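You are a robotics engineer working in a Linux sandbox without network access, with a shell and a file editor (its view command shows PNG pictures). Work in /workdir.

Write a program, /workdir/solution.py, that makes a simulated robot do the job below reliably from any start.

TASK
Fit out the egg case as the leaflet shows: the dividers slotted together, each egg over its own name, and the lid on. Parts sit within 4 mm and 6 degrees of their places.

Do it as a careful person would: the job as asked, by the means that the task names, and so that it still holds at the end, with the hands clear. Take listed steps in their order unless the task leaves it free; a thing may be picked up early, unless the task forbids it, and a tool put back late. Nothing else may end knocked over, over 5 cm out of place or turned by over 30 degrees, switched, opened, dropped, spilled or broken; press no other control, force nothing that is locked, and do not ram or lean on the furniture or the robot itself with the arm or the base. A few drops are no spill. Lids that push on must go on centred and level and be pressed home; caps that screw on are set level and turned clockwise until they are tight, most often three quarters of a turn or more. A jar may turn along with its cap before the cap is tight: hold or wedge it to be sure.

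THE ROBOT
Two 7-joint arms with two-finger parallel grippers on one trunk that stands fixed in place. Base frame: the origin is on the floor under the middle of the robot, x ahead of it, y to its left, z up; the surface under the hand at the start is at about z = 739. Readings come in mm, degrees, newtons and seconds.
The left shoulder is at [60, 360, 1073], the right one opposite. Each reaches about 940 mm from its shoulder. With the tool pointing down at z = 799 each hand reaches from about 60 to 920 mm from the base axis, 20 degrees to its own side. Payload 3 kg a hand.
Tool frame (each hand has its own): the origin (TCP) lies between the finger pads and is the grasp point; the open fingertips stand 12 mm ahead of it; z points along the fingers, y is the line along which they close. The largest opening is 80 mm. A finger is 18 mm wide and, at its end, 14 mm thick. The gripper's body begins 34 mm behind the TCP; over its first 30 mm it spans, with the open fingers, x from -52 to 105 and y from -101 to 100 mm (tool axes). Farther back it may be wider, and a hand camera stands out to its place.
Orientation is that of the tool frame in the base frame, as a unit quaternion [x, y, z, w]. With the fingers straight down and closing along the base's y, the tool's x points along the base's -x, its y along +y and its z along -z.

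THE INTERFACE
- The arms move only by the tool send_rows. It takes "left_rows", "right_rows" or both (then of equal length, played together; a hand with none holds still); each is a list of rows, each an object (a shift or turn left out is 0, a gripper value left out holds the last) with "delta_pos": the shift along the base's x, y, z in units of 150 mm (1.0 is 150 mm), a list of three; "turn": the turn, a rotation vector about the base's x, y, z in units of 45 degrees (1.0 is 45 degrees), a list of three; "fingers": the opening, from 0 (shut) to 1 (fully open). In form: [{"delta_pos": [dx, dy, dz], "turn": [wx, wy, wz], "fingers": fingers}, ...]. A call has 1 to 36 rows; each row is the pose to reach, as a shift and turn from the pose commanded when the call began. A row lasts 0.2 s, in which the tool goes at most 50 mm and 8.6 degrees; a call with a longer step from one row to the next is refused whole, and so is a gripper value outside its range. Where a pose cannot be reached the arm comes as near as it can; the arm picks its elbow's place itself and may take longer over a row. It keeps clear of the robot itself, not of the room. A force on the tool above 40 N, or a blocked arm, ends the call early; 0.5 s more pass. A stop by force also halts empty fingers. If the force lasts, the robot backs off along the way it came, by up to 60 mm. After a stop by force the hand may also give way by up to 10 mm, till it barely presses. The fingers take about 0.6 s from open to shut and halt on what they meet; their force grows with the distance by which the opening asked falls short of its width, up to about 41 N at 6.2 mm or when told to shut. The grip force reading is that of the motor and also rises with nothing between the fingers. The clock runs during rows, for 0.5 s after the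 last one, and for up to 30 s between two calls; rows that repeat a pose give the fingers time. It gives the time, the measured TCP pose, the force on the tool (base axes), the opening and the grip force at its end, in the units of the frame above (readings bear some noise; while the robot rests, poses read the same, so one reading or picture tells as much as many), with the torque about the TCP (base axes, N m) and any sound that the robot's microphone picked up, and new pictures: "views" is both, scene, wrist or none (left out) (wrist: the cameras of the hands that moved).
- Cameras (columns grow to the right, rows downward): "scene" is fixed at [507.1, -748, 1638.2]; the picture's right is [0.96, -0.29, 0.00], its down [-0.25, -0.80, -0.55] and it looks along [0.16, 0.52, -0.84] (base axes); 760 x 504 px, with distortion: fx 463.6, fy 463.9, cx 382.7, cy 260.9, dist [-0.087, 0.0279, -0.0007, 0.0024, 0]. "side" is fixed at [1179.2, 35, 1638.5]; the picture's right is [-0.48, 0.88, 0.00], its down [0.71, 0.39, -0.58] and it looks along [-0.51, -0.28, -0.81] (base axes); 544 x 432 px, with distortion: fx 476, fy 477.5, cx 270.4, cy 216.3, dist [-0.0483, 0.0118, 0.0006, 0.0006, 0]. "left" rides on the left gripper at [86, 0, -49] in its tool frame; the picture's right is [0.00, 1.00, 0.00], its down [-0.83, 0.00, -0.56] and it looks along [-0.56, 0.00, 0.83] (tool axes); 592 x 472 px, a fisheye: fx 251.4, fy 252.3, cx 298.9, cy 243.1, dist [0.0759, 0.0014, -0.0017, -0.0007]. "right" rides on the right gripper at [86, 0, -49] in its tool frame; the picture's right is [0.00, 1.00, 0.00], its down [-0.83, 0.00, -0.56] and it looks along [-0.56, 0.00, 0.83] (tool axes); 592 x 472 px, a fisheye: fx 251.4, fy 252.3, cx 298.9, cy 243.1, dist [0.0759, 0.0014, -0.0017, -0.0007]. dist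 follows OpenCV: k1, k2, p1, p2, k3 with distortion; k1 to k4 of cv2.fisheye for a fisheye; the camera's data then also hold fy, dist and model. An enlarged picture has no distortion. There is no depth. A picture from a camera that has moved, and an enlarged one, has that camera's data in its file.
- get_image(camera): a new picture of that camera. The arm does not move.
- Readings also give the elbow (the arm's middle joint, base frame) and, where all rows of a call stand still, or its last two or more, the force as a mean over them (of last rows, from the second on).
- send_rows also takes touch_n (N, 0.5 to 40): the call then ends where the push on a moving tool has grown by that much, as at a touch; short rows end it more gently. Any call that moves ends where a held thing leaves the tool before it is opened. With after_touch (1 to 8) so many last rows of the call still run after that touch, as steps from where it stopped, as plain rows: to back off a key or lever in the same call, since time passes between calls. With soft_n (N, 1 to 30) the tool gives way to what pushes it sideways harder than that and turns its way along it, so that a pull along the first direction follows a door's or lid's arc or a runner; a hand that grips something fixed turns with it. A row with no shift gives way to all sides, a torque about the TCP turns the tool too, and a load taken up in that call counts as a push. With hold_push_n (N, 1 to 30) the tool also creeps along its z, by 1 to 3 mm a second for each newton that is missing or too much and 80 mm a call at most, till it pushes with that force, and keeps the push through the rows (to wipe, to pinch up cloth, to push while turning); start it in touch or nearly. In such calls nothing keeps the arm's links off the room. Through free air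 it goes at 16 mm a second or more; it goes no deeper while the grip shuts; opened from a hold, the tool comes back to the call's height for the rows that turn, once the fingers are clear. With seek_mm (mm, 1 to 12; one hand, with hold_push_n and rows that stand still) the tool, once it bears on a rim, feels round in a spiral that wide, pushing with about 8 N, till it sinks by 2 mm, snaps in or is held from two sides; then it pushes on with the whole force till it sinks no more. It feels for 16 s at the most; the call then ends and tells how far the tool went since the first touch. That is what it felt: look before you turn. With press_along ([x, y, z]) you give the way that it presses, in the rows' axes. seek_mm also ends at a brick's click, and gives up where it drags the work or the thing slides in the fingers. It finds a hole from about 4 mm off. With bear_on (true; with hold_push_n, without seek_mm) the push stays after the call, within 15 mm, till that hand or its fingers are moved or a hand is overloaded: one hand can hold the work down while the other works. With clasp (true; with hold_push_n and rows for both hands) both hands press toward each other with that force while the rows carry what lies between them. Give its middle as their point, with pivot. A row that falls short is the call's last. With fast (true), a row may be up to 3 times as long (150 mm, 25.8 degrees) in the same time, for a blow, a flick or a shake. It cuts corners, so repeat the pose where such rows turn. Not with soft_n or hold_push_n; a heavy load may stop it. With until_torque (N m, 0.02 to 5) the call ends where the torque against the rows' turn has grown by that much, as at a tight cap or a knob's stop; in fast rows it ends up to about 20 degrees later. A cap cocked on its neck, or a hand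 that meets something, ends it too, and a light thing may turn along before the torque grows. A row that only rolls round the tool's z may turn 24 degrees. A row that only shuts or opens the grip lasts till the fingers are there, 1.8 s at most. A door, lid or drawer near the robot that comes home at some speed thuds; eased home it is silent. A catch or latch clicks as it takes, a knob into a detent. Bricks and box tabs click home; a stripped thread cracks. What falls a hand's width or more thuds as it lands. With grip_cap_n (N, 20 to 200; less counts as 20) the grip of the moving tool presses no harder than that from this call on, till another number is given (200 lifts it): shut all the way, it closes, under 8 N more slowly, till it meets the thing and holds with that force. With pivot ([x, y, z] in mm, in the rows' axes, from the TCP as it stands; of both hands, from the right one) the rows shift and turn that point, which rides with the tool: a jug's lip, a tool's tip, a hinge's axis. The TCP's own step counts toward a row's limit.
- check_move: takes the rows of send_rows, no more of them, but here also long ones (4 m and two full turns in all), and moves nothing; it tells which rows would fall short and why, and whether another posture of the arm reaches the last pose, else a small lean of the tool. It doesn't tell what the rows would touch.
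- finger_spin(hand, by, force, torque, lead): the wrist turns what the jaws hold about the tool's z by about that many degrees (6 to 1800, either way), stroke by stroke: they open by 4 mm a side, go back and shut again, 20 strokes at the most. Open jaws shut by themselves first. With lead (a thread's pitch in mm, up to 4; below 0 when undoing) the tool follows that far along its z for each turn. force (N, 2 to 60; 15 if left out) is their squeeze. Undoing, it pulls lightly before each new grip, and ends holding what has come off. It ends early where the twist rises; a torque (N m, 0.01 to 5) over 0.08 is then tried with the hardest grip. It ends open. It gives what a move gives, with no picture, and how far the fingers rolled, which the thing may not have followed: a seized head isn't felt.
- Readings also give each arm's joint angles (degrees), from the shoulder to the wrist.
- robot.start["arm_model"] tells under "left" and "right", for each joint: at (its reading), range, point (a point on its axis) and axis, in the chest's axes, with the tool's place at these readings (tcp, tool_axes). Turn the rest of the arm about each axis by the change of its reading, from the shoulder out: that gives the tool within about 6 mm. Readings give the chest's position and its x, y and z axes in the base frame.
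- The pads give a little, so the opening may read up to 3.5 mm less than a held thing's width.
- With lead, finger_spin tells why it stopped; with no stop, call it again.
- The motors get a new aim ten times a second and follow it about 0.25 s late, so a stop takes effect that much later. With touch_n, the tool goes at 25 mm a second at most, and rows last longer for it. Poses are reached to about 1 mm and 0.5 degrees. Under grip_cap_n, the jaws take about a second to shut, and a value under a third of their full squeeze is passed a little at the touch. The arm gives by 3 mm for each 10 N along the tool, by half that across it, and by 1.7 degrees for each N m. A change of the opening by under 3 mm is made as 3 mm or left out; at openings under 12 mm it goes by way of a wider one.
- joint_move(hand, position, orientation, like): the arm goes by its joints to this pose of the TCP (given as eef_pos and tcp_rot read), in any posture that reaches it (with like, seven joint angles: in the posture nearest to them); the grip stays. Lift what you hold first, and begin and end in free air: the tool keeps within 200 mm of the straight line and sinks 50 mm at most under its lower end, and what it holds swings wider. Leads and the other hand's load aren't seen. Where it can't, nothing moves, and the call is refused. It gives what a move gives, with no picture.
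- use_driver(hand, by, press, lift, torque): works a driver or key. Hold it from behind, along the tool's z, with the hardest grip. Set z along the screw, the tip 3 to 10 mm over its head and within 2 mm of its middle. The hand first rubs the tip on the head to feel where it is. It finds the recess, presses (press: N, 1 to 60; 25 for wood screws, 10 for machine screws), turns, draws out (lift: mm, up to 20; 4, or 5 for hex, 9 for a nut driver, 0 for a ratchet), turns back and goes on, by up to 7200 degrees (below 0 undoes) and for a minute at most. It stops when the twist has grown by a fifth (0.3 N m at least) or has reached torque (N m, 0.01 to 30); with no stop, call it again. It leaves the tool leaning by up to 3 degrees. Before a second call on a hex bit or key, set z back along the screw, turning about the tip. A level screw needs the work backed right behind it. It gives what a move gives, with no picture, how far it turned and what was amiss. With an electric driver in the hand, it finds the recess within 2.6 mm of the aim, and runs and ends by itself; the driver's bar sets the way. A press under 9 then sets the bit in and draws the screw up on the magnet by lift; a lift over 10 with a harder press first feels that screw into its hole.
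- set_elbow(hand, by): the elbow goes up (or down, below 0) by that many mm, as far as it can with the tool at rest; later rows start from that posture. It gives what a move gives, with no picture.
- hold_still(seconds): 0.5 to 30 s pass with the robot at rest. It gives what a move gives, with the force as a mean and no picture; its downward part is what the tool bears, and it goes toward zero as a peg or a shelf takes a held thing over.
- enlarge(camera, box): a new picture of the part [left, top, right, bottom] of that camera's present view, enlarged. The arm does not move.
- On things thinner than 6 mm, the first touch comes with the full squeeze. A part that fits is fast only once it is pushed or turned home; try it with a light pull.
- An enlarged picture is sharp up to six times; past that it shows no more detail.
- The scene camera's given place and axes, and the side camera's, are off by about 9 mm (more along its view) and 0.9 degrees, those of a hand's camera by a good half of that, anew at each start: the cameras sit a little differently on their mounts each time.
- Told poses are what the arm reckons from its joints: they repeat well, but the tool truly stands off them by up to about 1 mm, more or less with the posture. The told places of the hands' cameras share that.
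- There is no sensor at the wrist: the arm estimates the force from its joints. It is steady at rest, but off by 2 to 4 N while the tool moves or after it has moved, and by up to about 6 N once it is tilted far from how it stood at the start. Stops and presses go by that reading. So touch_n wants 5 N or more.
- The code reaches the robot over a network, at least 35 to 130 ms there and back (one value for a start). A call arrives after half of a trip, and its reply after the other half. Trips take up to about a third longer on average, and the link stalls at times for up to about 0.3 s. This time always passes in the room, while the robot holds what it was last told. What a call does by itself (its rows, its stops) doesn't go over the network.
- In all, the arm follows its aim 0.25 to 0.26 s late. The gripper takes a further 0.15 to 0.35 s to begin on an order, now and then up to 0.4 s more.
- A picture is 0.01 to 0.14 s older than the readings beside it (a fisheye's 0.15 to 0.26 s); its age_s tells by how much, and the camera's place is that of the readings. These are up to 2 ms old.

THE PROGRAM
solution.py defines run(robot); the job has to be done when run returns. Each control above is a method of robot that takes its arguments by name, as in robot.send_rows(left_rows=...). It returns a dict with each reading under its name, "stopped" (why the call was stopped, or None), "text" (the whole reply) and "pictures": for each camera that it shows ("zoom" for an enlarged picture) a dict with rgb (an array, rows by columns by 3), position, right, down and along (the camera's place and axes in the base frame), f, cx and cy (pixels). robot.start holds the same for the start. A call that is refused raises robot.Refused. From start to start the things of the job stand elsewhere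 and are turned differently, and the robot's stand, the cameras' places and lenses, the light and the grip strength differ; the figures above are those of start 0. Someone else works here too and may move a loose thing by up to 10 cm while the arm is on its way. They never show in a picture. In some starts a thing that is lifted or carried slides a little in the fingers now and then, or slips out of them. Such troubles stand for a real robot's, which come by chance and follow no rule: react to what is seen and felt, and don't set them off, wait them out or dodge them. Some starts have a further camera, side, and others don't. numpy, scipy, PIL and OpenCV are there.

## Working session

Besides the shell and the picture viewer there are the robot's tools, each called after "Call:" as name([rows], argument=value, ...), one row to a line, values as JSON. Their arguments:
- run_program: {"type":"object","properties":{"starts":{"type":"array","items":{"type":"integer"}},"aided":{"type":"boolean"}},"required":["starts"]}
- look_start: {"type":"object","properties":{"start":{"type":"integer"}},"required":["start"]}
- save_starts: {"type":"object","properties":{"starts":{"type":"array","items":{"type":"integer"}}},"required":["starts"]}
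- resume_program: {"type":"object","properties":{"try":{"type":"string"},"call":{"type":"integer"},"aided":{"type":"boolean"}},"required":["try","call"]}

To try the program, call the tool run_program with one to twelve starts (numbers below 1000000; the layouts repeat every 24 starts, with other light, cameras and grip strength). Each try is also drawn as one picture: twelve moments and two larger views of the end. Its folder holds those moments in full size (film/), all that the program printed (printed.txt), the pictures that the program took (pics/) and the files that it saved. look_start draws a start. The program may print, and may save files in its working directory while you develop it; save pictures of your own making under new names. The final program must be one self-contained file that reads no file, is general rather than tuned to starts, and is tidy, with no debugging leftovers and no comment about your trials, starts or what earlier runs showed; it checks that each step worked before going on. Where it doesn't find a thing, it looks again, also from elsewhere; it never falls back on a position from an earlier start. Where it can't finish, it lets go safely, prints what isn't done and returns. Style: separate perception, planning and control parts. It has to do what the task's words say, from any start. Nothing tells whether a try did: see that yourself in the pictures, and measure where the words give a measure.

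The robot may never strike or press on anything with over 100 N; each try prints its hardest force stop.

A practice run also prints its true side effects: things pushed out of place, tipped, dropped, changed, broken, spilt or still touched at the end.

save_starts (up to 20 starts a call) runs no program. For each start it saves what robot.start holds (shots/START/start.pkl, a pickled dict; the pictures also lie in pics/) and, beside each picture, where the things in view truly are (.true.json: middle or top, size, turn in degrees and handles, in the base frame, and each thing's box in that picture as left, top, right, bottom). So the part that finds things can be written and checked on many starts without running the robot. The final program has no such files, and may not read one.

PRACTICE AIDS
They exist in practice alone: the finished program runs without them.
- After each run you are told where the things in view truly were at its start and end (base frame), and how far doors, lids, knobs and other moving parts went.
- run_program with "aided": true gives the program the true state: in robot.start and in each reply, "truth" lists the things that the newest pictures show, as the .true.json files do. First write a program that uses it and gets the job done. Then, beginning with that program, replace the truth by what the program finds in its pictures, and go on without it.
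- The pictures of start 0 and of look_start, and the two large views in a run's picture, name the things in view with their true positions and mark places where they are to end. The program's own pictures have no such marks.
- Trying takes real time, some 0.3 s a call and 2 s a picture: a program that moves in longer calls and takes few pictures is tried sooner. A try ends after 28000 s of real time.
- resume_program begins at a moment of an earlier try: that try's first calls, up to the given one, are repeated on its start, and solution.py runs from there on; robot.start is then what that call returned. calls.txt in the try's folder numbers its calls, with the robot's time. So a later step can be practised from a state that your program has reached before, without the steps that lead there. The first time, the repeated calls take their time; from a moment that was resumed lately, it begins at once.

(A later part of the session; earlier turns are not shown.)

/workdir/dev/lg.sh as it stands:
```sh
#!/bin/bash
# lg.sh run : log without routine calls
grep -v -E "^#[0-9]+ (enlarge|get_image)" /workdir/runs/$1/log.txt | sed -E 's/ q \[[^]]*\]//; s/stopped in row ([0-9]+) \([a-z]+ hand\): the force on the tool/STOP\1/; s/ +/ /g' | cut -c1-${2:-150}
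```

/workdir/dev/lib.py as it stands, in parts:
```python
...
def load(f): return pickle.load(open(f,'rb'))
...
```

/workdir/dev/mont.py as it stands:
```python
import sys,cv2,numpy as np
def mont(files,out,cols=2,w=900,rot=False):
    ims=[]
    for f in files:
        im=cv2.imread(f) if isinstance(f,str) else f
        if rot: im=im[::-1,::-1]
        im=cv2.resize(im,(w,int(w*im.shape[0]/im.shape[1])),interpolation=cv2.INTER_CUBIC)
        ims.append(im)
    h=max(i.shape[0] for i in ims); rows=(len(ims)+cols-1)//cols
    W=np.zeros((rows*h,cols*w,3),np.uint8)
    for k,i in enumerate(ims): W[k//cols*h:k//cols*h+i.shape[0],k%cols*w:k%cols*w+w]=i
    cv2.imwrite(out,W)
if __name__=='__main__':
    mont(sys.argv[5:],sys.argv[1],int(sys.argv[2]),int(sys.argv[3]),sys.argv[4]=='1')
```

Call:
run_program(starts=[0,1,2,3,4,6,7,8,9,19], aided=true)

```text
start 0: the program ran to its end; ended at 528 s after 329 calls; force stops 0; side effects: none; picture: runs/012_start0/film.png
truly, at the start (base frame, mm): egg case middle [763.0, -199.0, 767.0], turned -118.0 degrees; long divider middle [626.0, -509.0, 759.0], turned -108.0 degrees; short divider middle [512.0, -473.0, 759.0], turned -108.0 degrees; short divider middle [550.0, -485.0, 759.0], turned -108.0 degrees; short divider middle [588.0, -497.0, 759.0], turned -108.0 degrees; boxed thrush egg middle [758.0, -32.0, 755.0], turned -99.0 degrees; boxed dove egg middle [859.0, -45.0, 756.0], turned -113.0 degrees; boxed plover egg middle [691.0, 60.0, 760.0], turned -90.0 degrees; boxed rook egg middle [795.0, 46.0, 759.0], turned -97.0 degrees; boxed kestrel egg middle [874.0, 54.0, 759.0], turned -109.0 degrees; boxed grebe egg middle [667.0, -51.0, 758.0], turned -110.0 degrees; boxed nightjar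 egg middle [811.0, 133.0, 757.0], turned -84.0 degrees; boxed starling egg middle [693.0, 154.0, 756.0], turned -116.0 degrees; glazed lid middle [749.0, -464.0, 756.0], turned -101.0 degrees; divider rack middle [569.0, -491.0, 748.0], turned -108.0 degrees
truly, at the end (base frame, mm): egg case middle [670.0, -212.0, 767.0], turned -145.0 degrees; long divider middle [670.0, -212.0, 759.0], turned -145.0 degrees; short divider middle [628.0, -242.0, 759.0], turned 124.0 degrees; short divider middle [713.0, -183.0, 759.0], turned 125.0 degrees; short divider middle [670.0, -212.0, 759.0], turned 125.0 degrees; boxed thrush egg middle [746.0, -187.0, 763.0], turned -143.0 degrees; boxed dove egg middle [707.0, -218.0, 764.0], turned -146.0 degrees; boxed plover egg middle [664.0, -249.0, 768.0], turned -145.0 degrees; boxed rook egg middle [620.0, -278.0, 767.0], turned -145.0 degrees; boxed kestrel egg middle [719.0, -147.0, 767.0], turned -145.0 degrees; boxed grebe egg middle [677.0, -176.0, 766.0], turned -145.0 degrees; boxed nightjar egg middle [633.0, -206.0, 765.0], turned -145.0 degrees; boxed starling egg middle [592.0, -236.0, 764.0], turned -145.0 degrees; glazed lid middle [670.0, -212.0, 805.0], turned -145.0 degrees; divider rack middle [569.0, -491.0, 748.0], turned -108.0 degrees; egg case leaflet middle [1036.0, -341.0, 872.0], turned -92.0 degrees
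not seated? thrush egg
real 584

start 1: the program ran to its end; ended at 594 s after 327 calls; force stops 0; side effects: eg lid is still touched; picture: runs/012_start1/film.png
truly, at the start (base frame, mm): egg case middle [809.0, 87.0, 775.0], turned -75.0 degrees; long divider middle [781.0, -186.0, 767.0], turned -78.0 degrees; short divider middle [663.0, -211.0, 767.0], turned -78.0 degrees; short divider middle [702.0, -203.0, 767.0], turned -78.0 degrees; short divider middle [741.0, -194.0, 767.0], turned -78.0 degrees; boxed thrush egg middle [680.0, 151.0, 762.0], turned -75.0 degrees; boxed dove egg middle [899.0, 257.0, 764.0], turned -86.0 degrees; boxed plover egg middle [576.0, 350.0, 767.0], turned -77.0 degrees; boxed rook egg middle [763.0, 237.0, 766.0], turned -75.0 degrees; boxed kestrel egg middle [798.0, 336.0, 766.0], turned -90.0 degrees; boxed grebe egg middle [614.0, 263.0, 765.0], turned -67.0 degrees; boxed nightjar egg middle [726.0, 482.0, 764.0], turned -70.0 degrees; boxed starling egg middle [564.0, 424.0, 763.0], turned -100.0 degrees; glazed lid middle [911.0, -212.0, 764.0], turned -90.0 degrees; divider rack middle [722.0, -198.0, 755.0], turned -78.0 degrees
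truly, at the end (base frame, mm): egg case middle [664.0, 51.0, 775.0], turned -92.0 degrees; long divider middle [664.0, 51.0, 767.0], turned -92.0 degrees; short divider middle [662.0, 0.0, 767.0], turned 178.0 degrees; short divider middle [667.0, 103.0, 767.0], turned 178.0 degrees; short divider middle [664.0, 51.0, 767.0], turned -1.0 degrees; boxed thrush egg middle [693.0, 128.0, 770.0], turned -92.0 degrees; boxed dove egg middle [691.0, 77.0, 772.0], turned -92.0 degrees; boxed plover egg middle [689.0, 24.0, 775.0], turned -92.0 degrees; boxed rook egg middle [687.0, -27.0, 774.0], turned -93.0 degrees; boxed kestrel egg middle [642.0, 130.0, 774.0], turned -92.0 degrees; boxed grebe egg middle [638.0, 78.0, 773.0], turned -92.0 degrees; boxed nightjar egg middle [637.0, 26.0, 772.0], turned -92.0 degrees; boxed starling egg middle [636.0, -25.0, 771.0], turned -93.0 degrees; glazed lid middle [661.0, 51.0, 842.0], turned -91.0 degrees; divider rack middle [722.0, -198.0, 755.0], turned -78.0 degrees
the lid would not go in
real 630

start 2: the program ran to its end; ended at 105 s after 58 calls; force stops 0; side effects: none; picture: runs/012_start2/film.png
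truly, at the start (base frame, mm): egg case middle [803.0, 117.0, 763.0], turned -105.0 degrees; long divider middle [782.0, -238.0, 755.0], turned -88.0 degrees; short divider middle [662.0, -242.0, 755.0], turned -88.0 degrees; short divider middle [702.0, -241.0, 755.0], turned -88.0 degrees; short divider middle [742.0, -240.0, 755.0], turned -88.0 degrees; boxed thrush egg middle [709.0, 287.0, 751.0], turned -94.0 degrees; boxed dove egg middle [872.0, 307.0, 752.0], turned -119.0 degrees; boxed plover egg middle [592.0, 340.0, 756.0], turned -63.0 degrees; boxed rook egg middle [691.0, 355.0, 755.0], turned -82.0 degrees; boxed kestrel egg middle [794.0, 323.0, 754.0], turned -91.0 degrees; boxed grebe egg middle [612.0, 271.0, 754.0], turned -60.0 degrees; boxed nightjar egg middle [807.0, 479.0, 753.0], turned -86.0 degrees; boxed starling egg middle [577.0, 412.0, 752.0], turned -110.0 degrees; glazed lid middle [909.0, -212.0, 752.0], turned -92.0 degrees; divider rack middle [722.0, -240.0, 744.0], turned -88.0 degrees
truly, at the end (base frame, mm): egg case middle [647.0, 74.0, 763.0], turned -86.0 degrees; long divider middle [765.0, -240.0, 750.0], turned -88.0 degrees; short divider middle [662.0, -242.0, 755.0], turned -88.0 degrees; short divider middle [702.0, -241.0, 755.0], turned -88.0 degrees; short divider middle [742.0, -240.0, 755.0], turned -88.0 degrees; boxed thrush egg middle [709.0, 287.0, 751.0], turned -94.0 degrees; boxed dove egg middle [872.0, 307.0, 752.0], turned -119.0 degrees; boxed plover egg middle [592.0, 340.0, 756.0], turned -63.0 degrees; boxed rook egg middle [691.0, 355.0, 755.0], turned -82.0 degrees; boxed kestrel egg middle [794.0, 323.0, 754.0], turned -91.0 degrees; boxed grebe egg middle [612.0, 271.0, 754.0],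 turned -60.0 degrees; boxed nightjar egg middle [807.0, 479.0, 753.0], turned -86.0 degrees; boxed starling egg middle [577.0, 412.0, 752.0], turned -110.0 degrees; glazed lid middle [909.0, -212.0, 752.0], turned -92.0 degrees; divider rack middle [722.0, -240.0, 744.0], turned -88.0 degrees
the right hand did not get through
real 143

start 3: the program ran to its end; ended at 473 s after 277 calls; force stops 0; side effects: none; picture: runs/012_start3/film.png
truly, at the start (base frame, mm): egg case middle [756.0, -90.0, 762.0], turned -110.0 degrees; long divider middle [717.0, -393.0, 754.0], turned -102.0 degrees; short divider middle [600.0, -367.0, 754.0], turned -102.0 degrees; short divider middle [639.0, -375.0, 754.0], turned -102.0 degrees; short divider middle [678.0, -384.0, 754.0], turned -102.0 degrees; boxed thrush egg middle [736.0, 108.0, 749.0], turned -73.0 degrees; boxed dove egg middle [872.0, 121.0, 751.0], turned -82.0 degrees; boxed plover egg middle [651.0, 197.0, 754.0], turned -89.0 degrees; boxed rook egg middle [736.0, 189.0, 753.0], turned -91.0 degrees; boxed kestrel egg middle [850.0, 198.0, 753.0], turned -68.0 degrees; boxed grebe egg middle [635.0, 39.0, 753.0], turned -95.0 degrees; boxed nightjar egg middle [795.0, 274.0, 751.0], turned -85.0 degrees; boxed starling egg middle [627.0, 268.0, 750.0], turned -70.0 degrees; glazed lid middle [857.0, -415.0, 751.0], turned -94.0 degrees; divider rack middle [658.0, -380.0, 742.0], turned -102.0 degrees
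truly, at the end (base frame, mm): egg case middle [757.0, -90.0, 762.0], turned -110.0 degrees; long divider middle [757.0, -91.0, 754.0], turned -109.0 degrees; short divider middle [739.0, -140.0, 754.0], turned 160.0 degrees; short divider middle [774.0, -41.0, 754.0], turned 165.0 degrees; short divider middle [757.0, -90.0, 754.0], turned 161.0 degrees; boxed thrush egg middle [805.0, -26.0, 757.0], turned -114.0 degrees; boxed dove egg middle [792.0, -70.0, 759.0], turned -109.0 degrees; boxed plover egg middle [772.0, -123.0, 762.0], turned -110.0 degrees; boxed rook egg middle [753.0, -171.0, 761.0], turned -109.0 degrees; boxed kestrel egg middle [758.0, -8.0, 761.0], turned -110.0 degrees; boxed grebe egg middle [740.0, -58.0, 761.0], turned -110.0 degrees; boxed nightjar egg middle [723.0, -107.0, 759.0], turned -110.0 degrees; boxed starling egg middle [706.0, -155.0, 758.0], turned -110.0 degrees; glazed lid middle [757.0, -90.0, 800.0], turned -110.0 degrees; egg case leaflet middle [1024.0, 11.0, 866.0], turned -97.0 degrees; divider rack middle [658.0, -380.0, 742.0], turned -103.0 degrees
real 484

start 4: the program ran to its end; ended at 418 s after 253 calls; force stops 0; side effects: none; picture: runs/012_start4/film.png
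truly, at the start (base frame, mm): egg case middle [768.0, -33.0, 765.0], turned -76.0 degrees; long divider middle [735.0, -329.0, 757.0], turned -69.0 degrees; short divider middle [623.0, -371.0, 757.0], turned -69.0 degrees; short divider middle [661.0, -357.0, 757.0], turned -69.0 degrees; short divider middle [698.0, -343.0, 757.0], turned -69.0 degrees; boxed thrush egg middle [610.0, 98.0, 752.0], turned -98.0 degrees; boxed dove egg middle [873.0, 153.0, 754.0], turned -98.0 degrees; boxed plover egg middle [636.0, 249.0, 757.0], turned -78.0 degrees; boxed rook egg middle [722.0, 222.0, 756.0], turned -133.0 degrees; boxed kestrel egg middle [835.0, 237.0, 756.0], turned -63.0 degrees; boxed grebe egg middle [685.0, 139.0, 755.0], turned -94.0 degrees; boxed nightjar egg middle [759.0, 372.0, 754.0], turned -57.0 degrees; boxed starling egg middle [662.0, 339.0, 753.0], turned -70.0 degrees; glazed lid middle [862.0, -319.0, 754.0], turned -89.0 degrees; divider rack middle [679.0, -350.0, 745.0], turned -69.0 degrees
truly, at the end (base frame, mm): egg case middle [636.0, -80.0, 765.0], turned -93.0 degrees; long divider middle [636.0, -80.0, 757.0], turned -93.0 degrees; short divider middle [633.0, -132.0, 757.0], turned 177.0 degrees; short divider middle [639.0, -28.0, 757.0], turned 176.0 degrees; short divider middle [636.0, -80.0, 757.0], turned 177.0 degrees; boxed thrush egg middle [666.0, -2.0, 760.0], turned -95.0 degrees; boxed dove egg middle [663.0, -55.0, 762.0], turned -94.0 degrees; boxed plover egg middle [660.0, -107.0, 765.0], turned -93.0 degrees; boxed rook egg middle [657.0, -159.0, 764.0], turned -94.0 degrees; boxed kestrel egg middle [615.0, 0.0, 764.0], turned -94.0 degrees; boxed grebe egg middle [610.0, -53.0, 763.0], turned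 -93.0 degrees; boxed nightjar egg middle [608.0, -105.0, 762.0], turned -94.0 degrees; boxed starling egg middle [605.0, -157.0, 761.0], turned -94.0 degrees; glazed lid middle [636.0, -81.0, 803.0], turned -93.0 degrees; divider rack middle [679.0, -350.0, 745.0], turned -69.0 degrees; egg case leaflet middle [1087.0, -47.0, 869.0], turned -75.0 degrees
real 448

start 6: the program ran to its end; ended at 473 s after 274 calls; force stops 0; side effects: none; picture: runs/012_start6/film.png
truly, at the start (base frame, mm): egg case middle [726.0, 124.0, 760.0], turned -94.0 degrees; long divider middle [779.0, -125.0, 752.0], turned -66.0 degrees; short divider middle [669.0, -173.0, 752.0], turned -66.0 degrees; short divider middle [705.0, -157.0, 752.0], turned -66.0 degrees; short divider middle [742.0, -141.0, 752.0], turned -66.0 degrees; boxed thrush egg middle [702.0, 313.0, 747.0], turned -73.0 degrees; boxed dove egg middle [790.0, 339.0, 749.0], turned -101.0 degrees; boxed plover egg middle [599.0, 351.0, 752.0], turned -76.0 degrees; boxed rook egg middle [663.0, 380.0, 751.0], turned -77.0 degrees; boxed kestrel egg middle [787.0, 423.0, 751.0], turned -37.0 degrees; boxed grebe egg middle [586.0, 267.0, 751.0], turned -55.0 degrees; boxed nightjar egg middle [647.0, 464.0, 749.0], turned -30.0 degrees; boxed starling egg middle [520.0, 464.0, 748.0], turned -72.0 degrees; glazed lid middle [927.0, -173.0, 749.0], turned -77.0 degrees
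truly, at the end (base frame, mm): egg case middle [632.0, 89.0, 760.0], turned -76.0 degrees; long divider middle [632.0, 90.0, 752.0], turned -76.0 degrees; short divider middle [645.0, 39.0, 752.0], turned -165.0 degrees; short divider middle [619.0, 140.0, 752.0], turned -166.0 degrees; short divider middle [632.0, 89.0, 752.0], turned -166.0 degrees; boxed thrush egg middle [637.0, 172.0, 755.0], turned -79.0 degrees; boxed dove egg middle [651.0, 122.0, 757.0], turned -75.0 degrees; boxed plover egg middle [664.0, 70.0, 760.0], turned -76.0 degrees; boxed rook egg middle [676.0, 21.0, 759.0], turned -76.0 degrees; boxed kestrel egg middle [587.0, 160.0, 759.0], turned -77.0 degrees; boxed grebe egg middle [600.0, 108.0, 759.0], turned 125.0 degrees; boxed nightjar egg middle [613.0, 58.0, 757.0], turned -76.0 degrees; boxed starling egg middle [626.0, 8.0, 756.0], turned -77.0 degrees; glazed lid middle [927.0, -173.0, 749.0], turned -77.0 degrees; divider rack middle [724.0, -149.0, 740.0], turned -66.0 degrees; egg case leaflet middle [1073.0, 123.0, 864.0], turned -73.0 degrees
the starling egg was not where it had been
the fingers did not get hold of the lid
real 524

start 7: the program ran to its end; ended at 416 s after 253 calls; force stops 0; side effects: none; picture: runs/012_start7/film.png
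truly, at the start (base frame, mm): egg case middle [770.0, 35.0, 761.0], turned -81.0 degrees; long divider middle [779.0, -229.0, 753.0], turned -96.0 degrees; short divider middle [659.0, -217.0, 753.0], turned -96.0 degrees; short divider middle [699.0, -221.0, 753.0], turned -96.0 degrees; short divider middle [739.0, -225.0, 753.0], turned -96.0 degrees; boxed thrush egg middle [641.0, 112.0, 748.0], turned -111.0 degrees; boxed dove egg middle [817.0, 196.0, 750.0], turned -69.0 degrees; boxed plover egg middle [644.0, 316.0, 753.0], turned -53.0 degrees; boxed rook egg middle [728.0, 223.0, 752.0], turned -64.0 degrees; boxed kestrel egg middle [811.0, 310.0, 752.0], turned -79.0 degrees; boxed grebe egg middle [621.0, 197.0, 752.0], turned -93.0 degrees; boxed nightjar egg middle [764.0, 448.0, 750.0], turned -61.0 degrees; boxed starling egg middle [637.0, 388.0, 749.0], turned -108.0 degrees; glazed lid middle [898.0, -213.0, 750.0], turned -80.0 degrees; divider rack middle [719.0, -223.0, 741.0], turned -96.0 degrees
truly, at the end (base frame, mm): egg case middle [710.0, 11.0, 761.0], turned -108.0 degrees; long divider middle [710.0, 11.0, 753.0], turned -108.0 degrees; short divider middle [694.0, -39.0, 753.0], turned 162.0 degrees; short divider middle [726.0, 61.0, 753.0], turned -18.0 degrees; short divider middle [710.0, 11.0, 753.0], turned -18.0 degrees; boxed thrush egg middle [759.0, 77.0, 756.0], turned -109.0 degrees; boxed dove egg middle [743.0, 28.0, 758.0], turned -108.0 degrees; boxed plover egg middle [727.0, -21.0, 761.0], turned -108.0 degrees; boxed rook egg middle [710.0, -71.0, 760.0], turned -109.0 degrees; boxed kestrel egg middle [709.0, 94.0, 760.0], turned -110.0 degrees; boxed grebe egg middle [693.0, 44.0, 760.0], turned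 -108.0 degrees; boxed nightjar egg middle [677.0, -6.0, 758.0], turned -109.0 degrees; boxed starling egg middle [661.0, -55.0, 757.0], turned -108.0 degrees; glazed lid middle [710.0, 11.0, 799.0], turned -108.0 degrees; divider rack middle [719.0, -223.0, 741.0], turned -96.0 degrees; egg case leaflet middle [1115.0, 19.0, 865.0], turned -102.0 degrees
real 446

start 8: the program ran to its end; ended at 500 s after 296 calls; force stops 0; side effects: none; picture: runs/012_start8/film.png
truly, at the start (base frame, mm): egg case middle [733.0, 149.0, 778.0], turned -81.0 degrees; long divider middle [743.0, -105.0, 770.0], turned -78.0 degrees; short divider middle [625.0, -129.0, 770.0], turned -78.0 degrees; short divider middle [664.0, -121.0, 770.0], turned -78.0 degrees; short divider middle [704.0, -113.0, 770.0], turned -78.0 degrees; boxed thrush egg middle [592.0, 209.0, 765.0], turned -61.0 degrees; boxed dove egg middle [853.0, 271.0, 767.0], turned -86.0 degrees; boxed plover egg middle [551.0, 405.0, 770.0], turned -32.0 degrees; boxed rook egg middle [656.0, 336.0, 769.0], turned -90.0 degrees; boxed kestrel egg middle [739.0, 379.0, 769.0], turned -30.0 degrees; boxed grebe egg middle [541.0, 279.0, 769.0], turned -49.0 degrees; boxed nightjar egg middle [754.0, 552.0, 767.0], turned -86.0 degrees; boxed starling egg middle [495.0, 499.0, 766.0], turned -86.0 degrees; glazed lid middle [866.0, -80.0, 767.0], turned -74.0 degrees; divider rack middle [684.0, -117.0, 758.0], turned -78.0 degrees
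truly, at the end (base frame, mm): egg case middle [733.0, 148.0, 778.0], turned -81.0 degrees; long divider middle [733.0, 149.0, 770.0], turned -81.0 degrees; short divider middle [742.0, 97.0, 770.0], turned 9.0 degrees; short divider middle [725.0, 200.0, 770.0], turned 9.0 degrees; short divider middle [733.0, 149.0, 770.0], turned 9.0 degrees; boxed thrush egg middle [746.0, 231.0, 773.0], turned -83.0 degrees; boxed dove egg middle [754.0, 179.0, 775.0], turned -81.0 degrees; boxed plover egg middle [762.0, 127.0, 778.0], turned -82.0 degrees; boxed rook egg middle [770.0, 76.0, 777.0], turned -82.0 degrees; boxed kestrel egg middle [695.0, 222.0, 777.0], turned -83.0 degrees; boxed grebe egg middle [710.0, 176.0, 774.0], turned -62.0 degrees; boxed nightjar egg middle [711.0, 119.0, 775.0], turned -81.0 degrees; boxed starling egg middle [718.0, 69.0, 774.0], turned -82.0 degrees; glazed lid middle [734.0, 148.0, 816.0], turned -81.0 degrees; divider rack middle [684.0, -117.0, 758.0], turned -78.0 degrees; egg case leaflet middle [1045.0, 126.0, 882.0], turned -81.0 degrees
not seated? grebe egg
real 567

start 9: the program ran to its end; ended at 545 s after 311 calls; force stops 0; side effects: none; picture: runs/012_start9/film.png
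truly, at the start (base frame, mm): egg case middle [782.0, 139.0, 763.0], turned -66.0 degrees; long divider middle [765.0, -129.0, 755.0], turned -86.0 degrees; short divider middle [645.0, -137.0, 755.0], turned -86.0 degrees; short divider middle [685.0, -134.0, 755.0], turned -86.0 degrees; short divider middle [725.0, -132.0, 755.0], turned -86.0 degrees; boxed thrush egg middle [683.0, 333.0, 750.0], turned -44.0 degrees; boxed dove egg middle [761.0, 311.0, 752.0], turned -69.0 degrees; boxed plover egg middle [535.0, 399.0, 755.0], turned -55.0 degrees; boxed rook egg middle [717.0, 464.0, 754.0], turned -57.0 degrees; boxed kestrel egg middle [767.0, 381.0, 754.0], turned -58.0 degrees; boxed grebe egg middle [606.0, 223.0, 753.0], turned -53.0 degrees; boxed nightjar egg middle [729.0, 541.0, 752.0], turned -36.0 degrees; boxed starling egg middle [507.0, 463.0, 751.0], turned -67.0 degrees; glazed lid middle [913.0, -109.0, 752.0], turned -62.0 degrees; divider rack middle [705.0, -133.0, 743.0], turned -86.0 degrees
truly, at the end (base frame, mm): egg case middle [682.0, 92.0, 763.0], turned -38.0 degrees; long divider middle [683.0, 91.0, 755.0], turned -38.0 degrees; short divider middle [724.0, 59.0, 755.0], turned -128.0 degrees; short divider middle [642.0, 123.0, 755.0], turned -128.0 degrees; short divider middle [682.0, 91.0, 755.0], turned -128.0 degrees; boxed thrush egg middle [636.0, 160.0, 758.0], turned -40.0 degrees; boxed dove egg middle [678.0, 129.0, 760.0], turned -39.0 degrees; boxed plover egg middle [720.0, 97.0, 763.0], turned -38.0 degrees; boxed rook egg middle [760.0, 64.0, 762.0], turned -39.0 degrees; boxed kestrel egg middle [604.0, 121.0, 762.0], turned -38.0 degrees; boxed grebe egg middle [647.0, 88.0, 761.0], turned -38.0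 degrees; boxed nightjar egg middle [687.0, 55.0, 760.0], turned -39.0 degrees; boxed starling egg middle [728.0, 24.0, 759.0], turned -37.0 degrees; glazed lid middle [683.0, 92.0, 801.0], turned -38.0 degrees; divider rack middle [705.0, -133.0, 743.0], turned -86.0 degrees; egg case leaflet middle [1023.0, 324.0, 867.0], turned -96.0 degrees
the rook egg was not where it had been
real 583

start 19: the program ran to its end; ended at 537 s after 319 calls; force stops 0; side effects: none; picture: runs/012_start19/film.png
truly, at the start (base frame, mm): egg case middle [797.0, 123.0, 762.0], turned -99.0 degrees; long divider middle [820.0, -134.0, 754.0], turned -77.0 degrees; short divider middle [703.0, -160.0, 754.0], turned -77.0 degrees; short divider middle [742.0, -151.0, 754.0], turned -77.0 degrees; short divider middle [781.0, -142.0, 754.0], turned -77.0 degrees; boxed thrush egg middle [675.0, 313.0, 749.0], turned -37.0 degrees; boxed dove egg middle [765.0, 346.0, 751.0], turned -99.0 degrees; boxed plover egg middle [547.0, 381.0, 754.0], turned -38.0 degrees; boxed rook egg middle [681.0, 445.0, 753.0], turned -59.0 degrees; boxed kestrel egg middle [824.0, 418.0, 753.0], turned -48.0 degrees; boxed grebe egg middle [634.0, 223.0, 753.0], turned -76.0 degrees; boxed nightjar egg middle [744.0, 512.0, 751.0], turned -47.0 degrees; boxed starling egg middle [566.0, 489.0, 751.0], turned -56.0 degrees; glazed lid middle [926.0, -150.0, 751.0], turned -77.0 degrees
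truly, at the end (base frame, mm): egg case middle [667.0, 65.0, 762.0], turned -72.0 degrees; long divider middle [667.0, 65.0, 754.0], turned -72.0 degrees; short divider middle [682.0, 16.0, 754.0], turned -163.0 degrees; short divider middle [651.0, 114.0, 754.0], turned -163.0 degrees; short divider middle [667.0, 65.0, 754.0], turned -163.0 degrees; boxed thrush egg middle [667.0, 148.0, 757.0], turned -74.0 degrees; boxed dove egg middle [683.0, 99.0, 759.0], turned -73.0 degrees; boxed plover egg middle [699.0, 49.0, 762.0], turned -73.0 degrees; boxed rook egg middle [714.0, 0.0, 761.0], turned -73.0 degrees; boxed kestrel egg middle [619.0, 132.0, 761.0], turned -74.0 degrees; boxed grebe egg middle [634.0, 82.0, 761.0], turned -72.0 degrees; boxed nightjar egg middle [649.0, 32.0, 759.0], turned -72.0 degrees; boxed starling egg middle [665.0, -15.0, 759.0], turned -73.0 degrees; glazed lid middle [653.0, 61.0, 800.0], turned -73.0 degrees; divider rack middle [761.0, -147.0, 742.0], turned -77.0 degrees; egg case leaflet middle [1047.0, 146.0, 867.0], turned -80.0 degrees
the kestrel egg was not where it had been
real 599
```

```bash
cd /workdir; ls runs/012_start2 | grep -v jpg; tail -22 runs/012_start2/log.txt | cut -c1-330; R=runs/012_start2; python3 dev/mont.py pics/a.png 2 700 0 $(ls $R/v*.jpg | tail -3 | sed -n '1p;3p')
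```

```text
calls.txt
film
film.png
log.txt
pics
printed.txt
solution.py
steps.pkl
views.pkl
#48 enlarge {'camera': 'left', 'box': [238, 21, 542, 390]}
inspect case [-4.04  0.52  0.02  0.    0.   -0.01] 0.8
== step at call 48
== move long divider right True [ 26.   0.  20.   0.  -0. 180.] [0. 0. 8. 0. 0. 0.]
#49 92.6 l 15  [450.1, 479.9, 1003.1] F [2.1, -1.0, 0.6] w 17.8 q [-8, -19, -9, 149, -3, 49, -14] 
   off [0.1 0.  0.1] [-0.11  0.34  0.23]
#50 96.4 r 16  [782.6, -265.3, 802.1] F [-0.9, -1.5, -0.7] w 12.1 q [16, 52, -11, 79, 12, 48, -90] 
   off [-0.19 -0.02 -0.47] [ 0.   -0.16  0.1 ]
#51 enlarge {'camera': 'right', 'box': [289, 93, 324, 394]}
inspect long divider [ 0.73 -0.24 -0.37  0.    0.   -0.05] 0.71
#52 98.0 r 4  [782.4, -266.4, 789.1] F [1.0, 0.4, -0.9] w 12.1 q [15, 53, -11, 79, 12, 47, -90] 
   off [-0.15 -0.38  0.53] [ 0.   -0.16  0.15]
#53 100.0 r 7 {'touch_n': 6.0} [783.0, -265.9, 762.5] F [1.4, -1.7, 0.0] w 12.1 q [15, 57, -10, 78, 12, 45, -90] 
   off [ 0.45  0.12 -0.07] [ 0.   -0.16  0.15]
grasp err [ 0.45  0.12 -0.07] [ 0.   -0.16  0.15]
#54 101.0 r 1  [783.1, -265.9, 762.6] F [1.7, -0.5, 1.1] w 3.6 q [15, 57, -10, 77, 12, 46, -90] 
#55 102.7 r 5  [782.6, -266.0, 777.8] F [0.2, -0.8, -4.1] w 3.6 q [15, 55, -10, 78, 11, 47, -90] 
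   off [0.05 0.02 0.23] [0.16 0.33 0.15]
#56 104.5 r 17  [775.5, -250.4, 822.0] F [0.5, -0.7, -0.1] w 0.0 q [18, 49, -12, 81, 12, 50, -90] stopped in row 5 (right hand): the held thing left the tool; the commanded pose is now the measured one
SETBACK the right hand did not get through
#57 get_image {'camera': 'left'}
#58 get_image {'camera': 'right'}
```

View /workdir/pics/a.png

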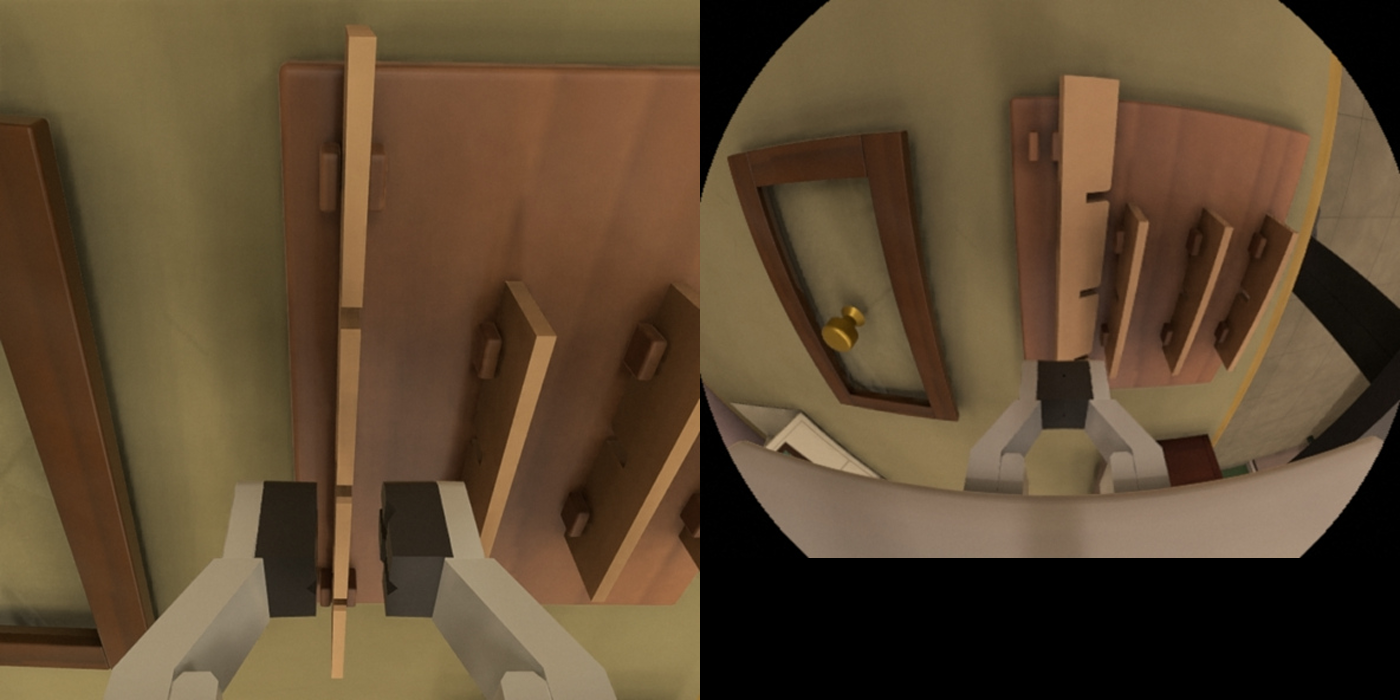

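```bash
cd /workdir && sec(){ dev/lg.sh $1 ${3:-140} | grep -v "^ off" | awk -v p="$2" '/^== move/{on=($0 ~ p)} on' | grep -v "step at"; }; declare -f sec > dev/sec.sh; echo "--1"; sec 012_start1 "lid" | grep -v "^#" | head -24; echo "--19";  sec 012_start19 "lid"; echo "--6"; sec 012_start6 "lid"
```

```text
--1
== move lid right True [ -0. -2.97 33.67 37.5 37.5 -84.22] [ 0. 0. 49. 0. 0. 0.]
inspect lid [ 0.67 -0.52 0.5 0. 0. 0. ] 0.8
grasp err [-0. -0.12 0.35] [-0.02 -0.01 0.18]
hold lid [ 0.6 -0.54 -0.07 -0.22 -0.04 -0.15] 0.84 [ 0.61 -0.54 -0.06 -0.22 -0.05 -0.16] 0.84
inspect case [-1.31 -4.68 0.72 0. 0. 0.21] 0.67
hold lid [-0.12 0.1 -0.1 0.04 0.08 0.02] 0.82 [-0.12 0.1 -0.11 0.04 0.08 0.02] 0.82
inspect case [ 0.38 -2.6 0.75 0. 0. 0.03] 0.65
miss [ 2.54 -0.09 0.48] [ 0.02 -0.13 -0.11]
sunk True 4.18 [-0.16 0.01 0. ] [ 0.03 -0.19 -0.23]
WIGGLE
sunk True 4.08 [-0.46 0.01 0. ] [ 0.2 0.27 -0.03]
WIGGLE
sunk True 3.68 [-0.36 -0.29 0. ] [-0.17 -0.19 -0.07]
hold lid [ 1.24 -0.17 0.29 0.08 -4.13 -0.16] 0.83 [ 1.31 -0.17 0.36 0.08 -4.28 -0.16] 0.83
inspect case [-0.11 -0.5 0.22 0. 0. 0. ] 0.75
hold lid [ 0.1 0.02 0.1 0.01 -0.12 -0. ] 0.85 [ 0.1 0.01 0.11 0.01 -0.12 -0. ] 0.85
inspect case [0.05 5.57 0.38 0. 0. 0.01] 0.6
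hold lid [-0. 0.07 0. 0.04 -0. 0.02] 0.86 [-0. 0.07 0. 0.03 -0. 0.02] 0.86
inspect case [-0.04 -0. 0.71 0. 0. -0.1 ] 0.73
miss [ 0.51 -0.59 0.49] [0.32 0.01 0.36]
sunk True 4.39 [0.21 0.11 0. ] [-0.18 0.01 0.31]
WIGGLE
sunk True 4.09 [-0.29 -0.19 0. ] [-0.03 0.01 -0.25]
WIGGLE
--19
== move lid right True [ -0.77 -2.87 33.67 43.65 33.49 -98.04] [ 0. 0. 49. 0. 0. 0.]
#266 431.1 l 14 [450.1, 479.7, 1002.5] F [-1.6, 0.4, 2.5] w 30.0 
#267 436.3 r 22 [805.2, -231.5, 856.0] F [-0.2, -1.3, -1.4] w 29.4 
#268 438.6 r 9 [922.9, -148.7, 807.3] F [-1.5, -1.9, -1.3] w 29.4 
inspect lid [ 0.61 -0.23 0.61 0. 0. -0.07] 0.77
#270 440.2 r 4 [922.9, -149.5, 793.0] F [1.1, -1.6, -2.0] w 29.4 
#271 442.2 r 7 {'touch_n': 6.0} [923.1, -149.4, 767.7] F [-0.1, -1.7, -0.1] w 29.4 
grasp err [0.02 0. 0.28] [-0.09 0.2 0.18]
#272 443.2 r 1 [923.1, -149.3, 768.0] F [-0.5, -1.5, 0.7] w 21.1 
#273 444.8 r 5 [923.0, -149.6, 782.6] F [0.7, 0.0, -3.0] w 21.1 
#274 448.3 r 14 [661.5, 64.8, 847.5] F [0.1, -1.6, -3.1] w 21.1 
hold lid [ 0.49 -0.51 0.04 -0.13 0.08 -0.21] 0.82 [ 0.49 -0.48 0.03 -0.12 0.08 -0.19] 0.82
inspect case [-0.2 -3.86 0.48 0. 0. 0.33] 0.67
#277 450.1 r 4 [657.6, 63.7, 846.2] F [1.8, -0.7, -3.1] w 21.1 
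hold lid [ 0.08 -0.14 0.1 -0.05 -0.14 -0.05] 0.80 [ 0.09 -0.14 0.11 -0.05 -0.15 -0.05] 0.80
inspect case [-0. -3.46 0.36 0. 0. 0.11] 0.65
miss [ 3.4 1.39 -0.47] [-0.24 0.07 -0.39]
#280 451.9 r 4 [654.2, 62.2, 843.9] F [-0.6, -0.4, -3.7] w 21.1 
#281 454.9 r 15 {'touch_n': 6.0} [654.4, 62.9, 820.6] F [-0.7, -0.9, 0.1] w 20.8 STOP12 changed by as much as was asked; the commanded pose 
sunk True 3.93 [0.2 0.59 0. ] [-0.06 -0.09 0.15]
WIGGLE
#282 462.7 r 36 [653.8, 62.2, 820.8] F [-0.7, -0.8, 3.0] w 20.8 
#283 463.9 r 5 {'touch_n': 6.0} [653.7, 62.2, 820.8] F [-0.8, -0.8, 0.6] w 20.8 STOP3 changed by as much as was asked; the commanded pose no
sunk True 4.13 [-0.5 -0.11 0. ] [ 0.24 -0.19 0.03]
WIGGLE
#284 471.7 r 36 [653.8, 62.4, 820.4] F [0.9, -1.2, 4.3] w 21.1 
#285 472.9 r 5 {'touch_n': 6.0} [653.7, 62.4, 820.4] F [0.9, -1.5, 1.9] w 21.1 STOP3 changed by as much as was asked; the commanded pose now
sunk True 3.73 [-0.5 0.09 0. ] [ 0.23 -0.19 -0.22]
#286 475.1 r 7 [655.4, 62.5, 846.7] F [-0.3, -0.5, -3.9] w 21.1 
#287 476.5 r 4 [654.3, 62.0, 846.9] F [-1.5, -1.1, -2.3] w 21.1 
hold lid [ 1.09 -0.22 0.03 -0.82 -4.03 -1.19] 0.83 [ 1.18 -0.26 0.1 -0.84 -4.2 -1.22] 0.82
inspect case [ 0.14 -0.51 0.62 0. 0. -0.17] 0.67
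#290 478.2 r 4 [653.4, 61.7, 845.7] F [-1.2, -0.9, -2.6] w 21.1 
hold lid [-0.03 -0.19 0.01 -0.05 0.01 -0.07] 0.82 [-0.03 -0.19 0.01 -0.05 0.01 -0.07] 0.82
inspect case [-0.02 -1.97 0.44 0. 0. 0.07] 0.58
miss [ 2.18 0.67 -0.13] [-0.01 0.03 0.01]
#293 479.9 r 4 [651.1, 60.4, 842.3] F [-0.8, -1.4, -3.1] w 21.1 
#294 482.9 r 15 {'touch_n': 6.0} [651.7, 61.7, 820.2] F [0.1, -1.8, 0.7] w 21.1 STOP12 changed by as much as was asked; the commanded pose n
sunk True 4.37 [0.48 0.67 0. ] [-0.14 -0.01 0.12]
WIGGLE
#295 490.7 r 36 [650.6, 60.9, 820.0] F [-1.2, -4.4, 2.9] w 21.1 
#296 491.9 r 5 {'touch_n': 6.0} [650.5, 60.8, 820.0] F [-0.3, -2.6, 0.3] w 21.1 STOP3 changed by as much as was asked; the commanded pose no
sunk True 4.17 [-0.72 -0.23 0. ] [ 0.06 0. -0.29]
WIGGLE
#297 499.7 r 36 [651.0, 61.9, 819.8] F [-0.2, -1.2, 1.6] w 21.1 
#298 500.8 r 5 {'touch_n': 6.0} [650.9, 61.8, 819.8] F [-0.9, -1.6, -0.8] w 21.1 STOP3 changed by as much as was asked; the commanded pose n
sunk True 3.97 [-0.32 0.77 0. ] [ 0.11 -0.15 -0.14]
#299 502.8 r 7 [651.8, 60.8, 845.4] F [-0.7, -2.0, -1.9] w 21.1 
#300 504.2 r 4 [651.8, 60.7, 845.3] F [-0.6, -1.9, -1.8] w 21.1 
hold lid [ 0.91 0.01 0.29 -0.45 -3.9 -1.45] 0.84 [ 0.97 -0.01 0.34 -0.46 -4.03 -1.47] 0.85
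inspect case [-0.23 1.84 0.39 0. 0. -0.08] 0.59
#303 506.0 r 4 [652.1, 61.3, 845.0] F [-0.6, 0.4, -4.0] w 21.1 
hold lid [ 0.05 0. -0.02 -0.01 -0.07 0.03] 0.83 [ 0.05 0. -0.02 -0.01 -0.08 0.03] 0.83
inspect case [-0.03 -5.31 0.37 0. 0. -0.08] 0.68
#306 507.7 r 4 [647.6, 60.1, 845.6] F [0.8, -0.9, -2.3] w 21.1 
hold lid [ 0.03 -0.11 0.03 -0.03 -0.03 -0.05] 0.81 [ 0.04 -0.12 0.03 -0.03 -0.03 -0.05] 0.81
inspect case [ 0.26 1.68 0.44 0. 0. -0.01] 0.62
miss [-1.11 -0.31 0.43] [0.06 0.41 0.15]
#309 509.5 r 4 [648.8, 60.3, 842.0] F [-0.4, -2.1, -3.9] w 21.1 
#310 512.2 r 15 {'touch_n': 6.0} [649.1, 60.6, 822.2] F [0.4, -0.9, -0.6] w 21.1 STOP11 changed by as much as was asked; the commanded pose 
sunk True 7.03 [0.39 0.19 0. ] [-0.25 -0.03 -0.23]
WIGGLE
#311 520.1 r 36 [648.4, 60.6, 820.5] F [-0.6, -0.5, -3.2] w 21.1 
#312 521.4 r 6 {'touch_n': 6.0} [648.2, 60.3, 819.0] F [-2.1, -2.3, -1.3] w 21.1 STOP3 changed by as much as was asked; the commanded pose n
sunk True 3.83 [-0.51 -0.11 0. ] [-0.09 -0.18 -0.28]
WIGGLE
#313 529.1 r 36 [648.6, 60.0, 817.3] F [-0.8, -0.8, -4.2] w 21.1 
#314 530.4 r 5 {'touch_n': 6.0} [648.4, 60.1, 815.7] F [-0.1, -1.9, -0.9] w 21.1 STOP3 changed by as much as was asked; the commanded pose n
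sunk True 0.53 [-0.31 -0.31 0. ] [ 0.41 0.07 -0. ]
#315 533.7 r 16 {'touch_n': 26} [648.4, 60.8, 808.8] F [-0.2, -0.6, -0.2] w 21.1 STOP14 changed by as much as was asked; the commanded pose 
pressed -6.373368500885363 STOP14 changed by as much as was asked; the commanded pose now lies on the row's line, as far along as the tool g
#316 534.9 r 1 [648.5, 60.3, 809.2] F [-0.1, -2.8, 1.6] w 28.1 
#317 536.9 r 7 [648.7, 57.6, 853.5] F [-0.8, -1.2, -1.8] w 28.1 
inspect case [ 0. 0. 0. 0. 0. -0.] 0.0
check lid [ 0.61 -0.73 0.44 -0.15 -0.07 -0.32] 0.78
--6
== move lid right True [ -0.77 -2.87 33.67 43.65 33.49 -98.04] [ 0. 0. 49. 0. 0. 0.]
#265 460.3 l 14 [449.6, 480.2, 1003.2] F [0.2, -0.5, 0.2] w 30.0 
#266 465.4 r 22 [805.5, -249.4, 854.6] F [0.1, -1.1, 0.9] w 30.4 
#267 467.8 r 9 [924.2, -172.8, 805.2] F [-0.1, 1.5, 1.3] w 30.4 
inspect lid [ 0.11 -0.41 0.1 0. 0. 0.06] 0.79
#269 469.1 r 4 [922.7, -173.3, 796.1] F [1.3, 0.7, 1.3] w 30.4 right hand out of reach, approached as far as the arm can: row 3 (row 3: join
#270 470.2 r 3 [921.7, -172.6, 794.2] F [1.5, 0.6, 1.4] w 30.4 right hand out of reach, approached as far as the arm can: row 3 (row 3: join
#271 471.2 r 7 {'touch_n': 6.0} [920.4, -173.6, 789.6] F [0.5, 1.8, 0.6] w 30.4 right hand out of reach, approached as far as the arm can: r
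grasp err [-3.48 -1.39 24.34] [ 0.16 -0.06 0.13]
#272 472.4 r 1 [920.4, -173.6, 789.7] F [0.6, 1.9, 0.6] w 0.0 
SETBACK the fingers did not get hold of the lid
```

```bash
cd /workdir && . dev/sec.sh; grep -E "^#(266|267|269|271) " runs/012_start6/log.txt | cut -c1-480; grep -E "^#(267|268|271) " runs/012_start19/log.txt | cut -c1-160; python3 -c "
import pickle; m=pickle.load(open('shots/0/start.pkl','rb'))['arm_model']['right']
for k,v in m.items(): print(k,v)"; grep -c "out of reach" runs/012*/log.txt | tr '\n' ' '; echo; echo --8; sec 012_start8 grebe; echo --6; grep "^egg grebe" runs/012_start6/log.txt; sec 012_start6 grebe | grep -v "^#"; echo --0;  sec 012_start0 thrush | grep -v "^#"
```

```text
#266 465.4 r 22  [805.5, -249.4, 854.6] F [0.1, -1.1, 0.9] w 30.4 q [146, -58, -130, 93, -96, 32, -64] 
#267 467.8 r 9  [924.2, -172.8, 805.2] F [-0.1, 1.5, 1.3] w 30.4 q [163, -97, -104, 48, -128, 40, -120] 
#269 469.1 r 4  [922.7, -173.3, 796.1] F [1.3, 0.7, 1.3] w 30.4 q [163, -98, -104, 47, -128, 38, -120]  right hand out of reach, approached as far as the arm can: row 3 (row 3: joint 1, 2 at its end (1 is at the shoulder); short by 6.0 mm and 0.0 degrees)
#271 471.2 r 7 {'touch_n': 6.0} [920.4, -173.6, 789.6] F [0.5, 1.8, 0.6] w 30.4 q [163, -99, -104, 47, -128, 38, -120]  right hand out of reach, approached as far as the arm can: row 2 (row 2: joint 1, 2 at its end (1 is at the shoulder); short by 5.0 mm and 0.0 degrees)
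#267 436.3 r 22  [805.2, -231.5, 856.0] F [-0.2, -1.3, -1.4] w 29.4 q [20, 44, -13, 100, -12, 0, -107] 
#268 438.6 r 9  [922.9, -148.7, 807.3] F [-1.5, -1.9, -1.3] w 29.4 q [20, 78, -15, 49, -23, 9, -133] 
#271 442.2 r 7 {'touch_n': 6.0} [923.1, -149.4, 767.7] F [-0.1, -1.7, -0.1] w 29.4 q [18, 87, -14, 38, -22, 11, -134] 
at [0.63, -19.3, -0.06, 138.38, -0.02, 60.83, 0.45]
range [[-164.0, 164.0], [-99.0, 99.0], [-164.0, 164.0], [6.0, 174.0], [-164.0, 164.0], [-33.0, 179.0], [-209.0, 119.0]]
point [[60.0, -360.0, 0.0], [60.0, -360.0, 0.0], [-44.4, -361.2, 298.2], [33.4, -360.4, 325.5], [409.1, -356.6, 211.0], [409.1, -356.6, 211.0], [497.2, -355.6, 104.1]]
axis [[0.0, 0.0, 1.0], [-0.0111, 0.9999, 0.0], [-0.3305, -0.0037, 0.9438], [-0.0101, 1.0, 0.0003], [0.8739, 0.009, -0.486], [-0.0102, 1.0, 0.0001], [0.0015, 0.0001, -1.0]]
slides [False, False, False, False, False, False, False]
tcp [497.4, -355.6, 4.1]
tool_axes [[-1.0, -0.0024, -0.0015], [-0.0024, 1.0, 0.0001], [0.0015, 0.0001, -1.0]]
runs/012_start0/log.txt:0 runs/012_start1/log.txt:0 runs/012_start19/log.txt:0 runs/012_start2/log.txt:0 runs/012_start3/log.txt:0 runs/012_start4/log.txt:0 runs/012_start6/log.txt:3 runs/012_start7/log.txt:0 runs/012_start8/log.txt:0 runs/012_start9/log.txt:0 
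--8
== move grebe egg left True [-0. -0. 32.25 0. -0. 90. ] [-26. -26. 12.55 0. 0. 0. ]
#220 391.2 l 12 [540.6, 280.2, 822.2] F [0.7, 0.1, 1.1] w 43.7 
inspect grebe egg [-0.26 -0.83 0.48 0. 0. 0.08] 0.85
#222 392.7 l 4 [539.9, 279.6, 808.0] F [1.2, 0.6, 0.9] w 43.7 
#223 394.7 l 7 {'touch_n': 6.0} [539.7, 279.0, 781.3] F [1.0, -0.1, -0.1] w 43.7 
grasp err [-0.18 -0.47 -0.69] [-0. 0. -0.15]
#224 396.2 l 1 [539.7, 279.0, 781.4] F [1.0, -0.1, -0.1] w 34.7 
#225 397.7 l 5 [539.6, 279.2, 797.3] F [1.0, 0.2, -0.9] w 34.7 
#226 401.4 l 15 [703.2, 171.7, 847.4] F [0.9, 0.2, 0.0] w 34.7 
hold grebe egg [ 0.04 0.03 1.5 -2.8 0.05 1.43] 0.77 [-0.01 -0.01 1.55 -2.94 -0.01 1.28] 0.78
inspect case [0.2 0.2 0.2 0. 0. 0.04] 0.9
#229 404.3 l 10 [702.7, 171.1, 848.4] F [1.1, -0.3, -0.6] w 33.2 
hold grebe egg [ 1.57 -0.29 1. -1.33 0.04 4.4 ] 0.45 [ 2.9 -0.59 1.54 -0.59 -13.54 5.17] 0.57
inspect case [ 0.16 -0.13 0.16 0. 0. -0. ] 0.89
#232 407.6 l 12 [705.5, 172.6, 849.8] F [0.0, 0.1, -0.9] w 33.2 
hold grebe egg [-0.6 0.13 0.58 -2.03 0.28 3.61] 0.64 [-0.85 0.14 0.69 -2.07 0.82 3.58] 0.65
inspect case [ 0.2 -0.02 0.23 0. 0. 0.02] 0.88
#235 410.5 l 10 [705.6, 172.3, 849.9] F [0.6, -0.6, 0.4] w 33.2 
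hold grebe egg [-0.25 -0.12 0.08 -0.69 0.56 -0.59] 0.66 [-0.44 -0.06 0.1 -0.49 1.34 0.11] 0.64
inspect case [-0.05 -0.02 0.08 0. 0. -0.02] 0.88
miss [ 0.66 -0.07 -0.62] [0.52 0.58 0.6 ]
#238 412.3 l 4 [705.2, 172.6, 847.8] F [0.0, -1.6, -0.4] w 33.2 
fall 5.80595993380383
#239 413.8 l 11 {'touch_n': 6.0} [704.7, 172.5, 835.2] F [0.6, -0.5, -0.2] w 33.2 STOP5 changed by as much as was asked; the commanded pose 
#240 415.4 l 20 {'touch_n': 6.0} [707.0, 172.8, 831.1] F [2.2, -0.6, 0.3] w 33.2 STOP5 changed by as much as was asked; the commanded pose n
#241 416.9 l 18 {'touch_n': 6.0} [706.7, 173.1, 830.4] F [2.1, 0.4, 0.3] w 33.2 STOP4 changed by as much as was asked; the commanded pose no
release err [ 1.76 0.73 32.08] [-0.31 -0.43 0.2 ]
#242 418.4 l 1 [705.2, 172.2, 830.1] F [0.5, -0.8, -0.1] w 37.2 
#243 420.3 l 7 [703.4, 175.3, 875.3] F [0.5, -0.1, -0.9] w 37.2 
inspect case [-0.05 -0.56 0.17 0. 0. 0.13] 0.88
check grebe egg [ 0.16 0.71 0.44 -0.05 0.6 2.6 ] 0.29
--6
egg grebe egg [586.59 266.79 731.59   0.     0.   109.72] 0.72 [0.15 0.14 0.13]
== move grebe egg left True [ 0. 0. 32.25 -0. -0. -90. ] [-26. -26. 12.55 0. 0. 0. ]
inspect grebe egg [ 0.92 1.14 -0.03 0. 0. -4.93] 0.58
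grasp err [-0.1 0.13 0.06] [0.11 0.01 0.14]
hold grebe egg [-0.17 0.22 0.39 0.48 -0.6 0.3 ] 0.58 [-0.07 0.22 0.32 0.49 -0.72 0.57] 0.58
inspect case [ 0.18 0.05 -0.22 0. 0. 0.01] 0.85
miss [ 0.13 0.43 -0.38] [ 0.58 0.75 -0.16]
fall 4.898223572398311
release err [-0.27 -0.17 0.12] [ 0.05 0.09 -0.2 ]
inspect case [-0.07 -0.07 -0.21 0. 0. 0. ] 0.84
check grebe egg [ 0.04 -0.63 -0.23 -0.12 -0.03 -1.81] 0.64
--0
== move thrush egg right True [ 0. -0. 29.19 0. -0. 180. ] [-78. 26. 39.61 0. 0. 0. ]
inspect thrush egg [-0.11 -0.85 0.58 0. 0. -0.67] 0.88
grasp err [0.28 0.04 0.05] [0.25 0.06 0.12]
hold thrush egg [ 0.06 0. -1.25 0.22 0.18 0.23] 0.75 [ 0.25 0.02 -1.46 0.44 0.94 0.12] 0.76
inspect case [-0.48 0. 0.5 0. 0. -0.01] 0.85
miss [-0.69 -0.62 0.55] [-0.57 -0.09 -0.16]
fall 33.17783992941713
release err [ 0.11 0.18 -0.13] [ 0.02 -0.26 -0.15]
inspect case [-0.96 2.13 0.64 0. 0. -0.94] 0.83
check thrush egg [ 0.31 -3.44 0.35 0.27 -0.12 2.39] 0.84
```

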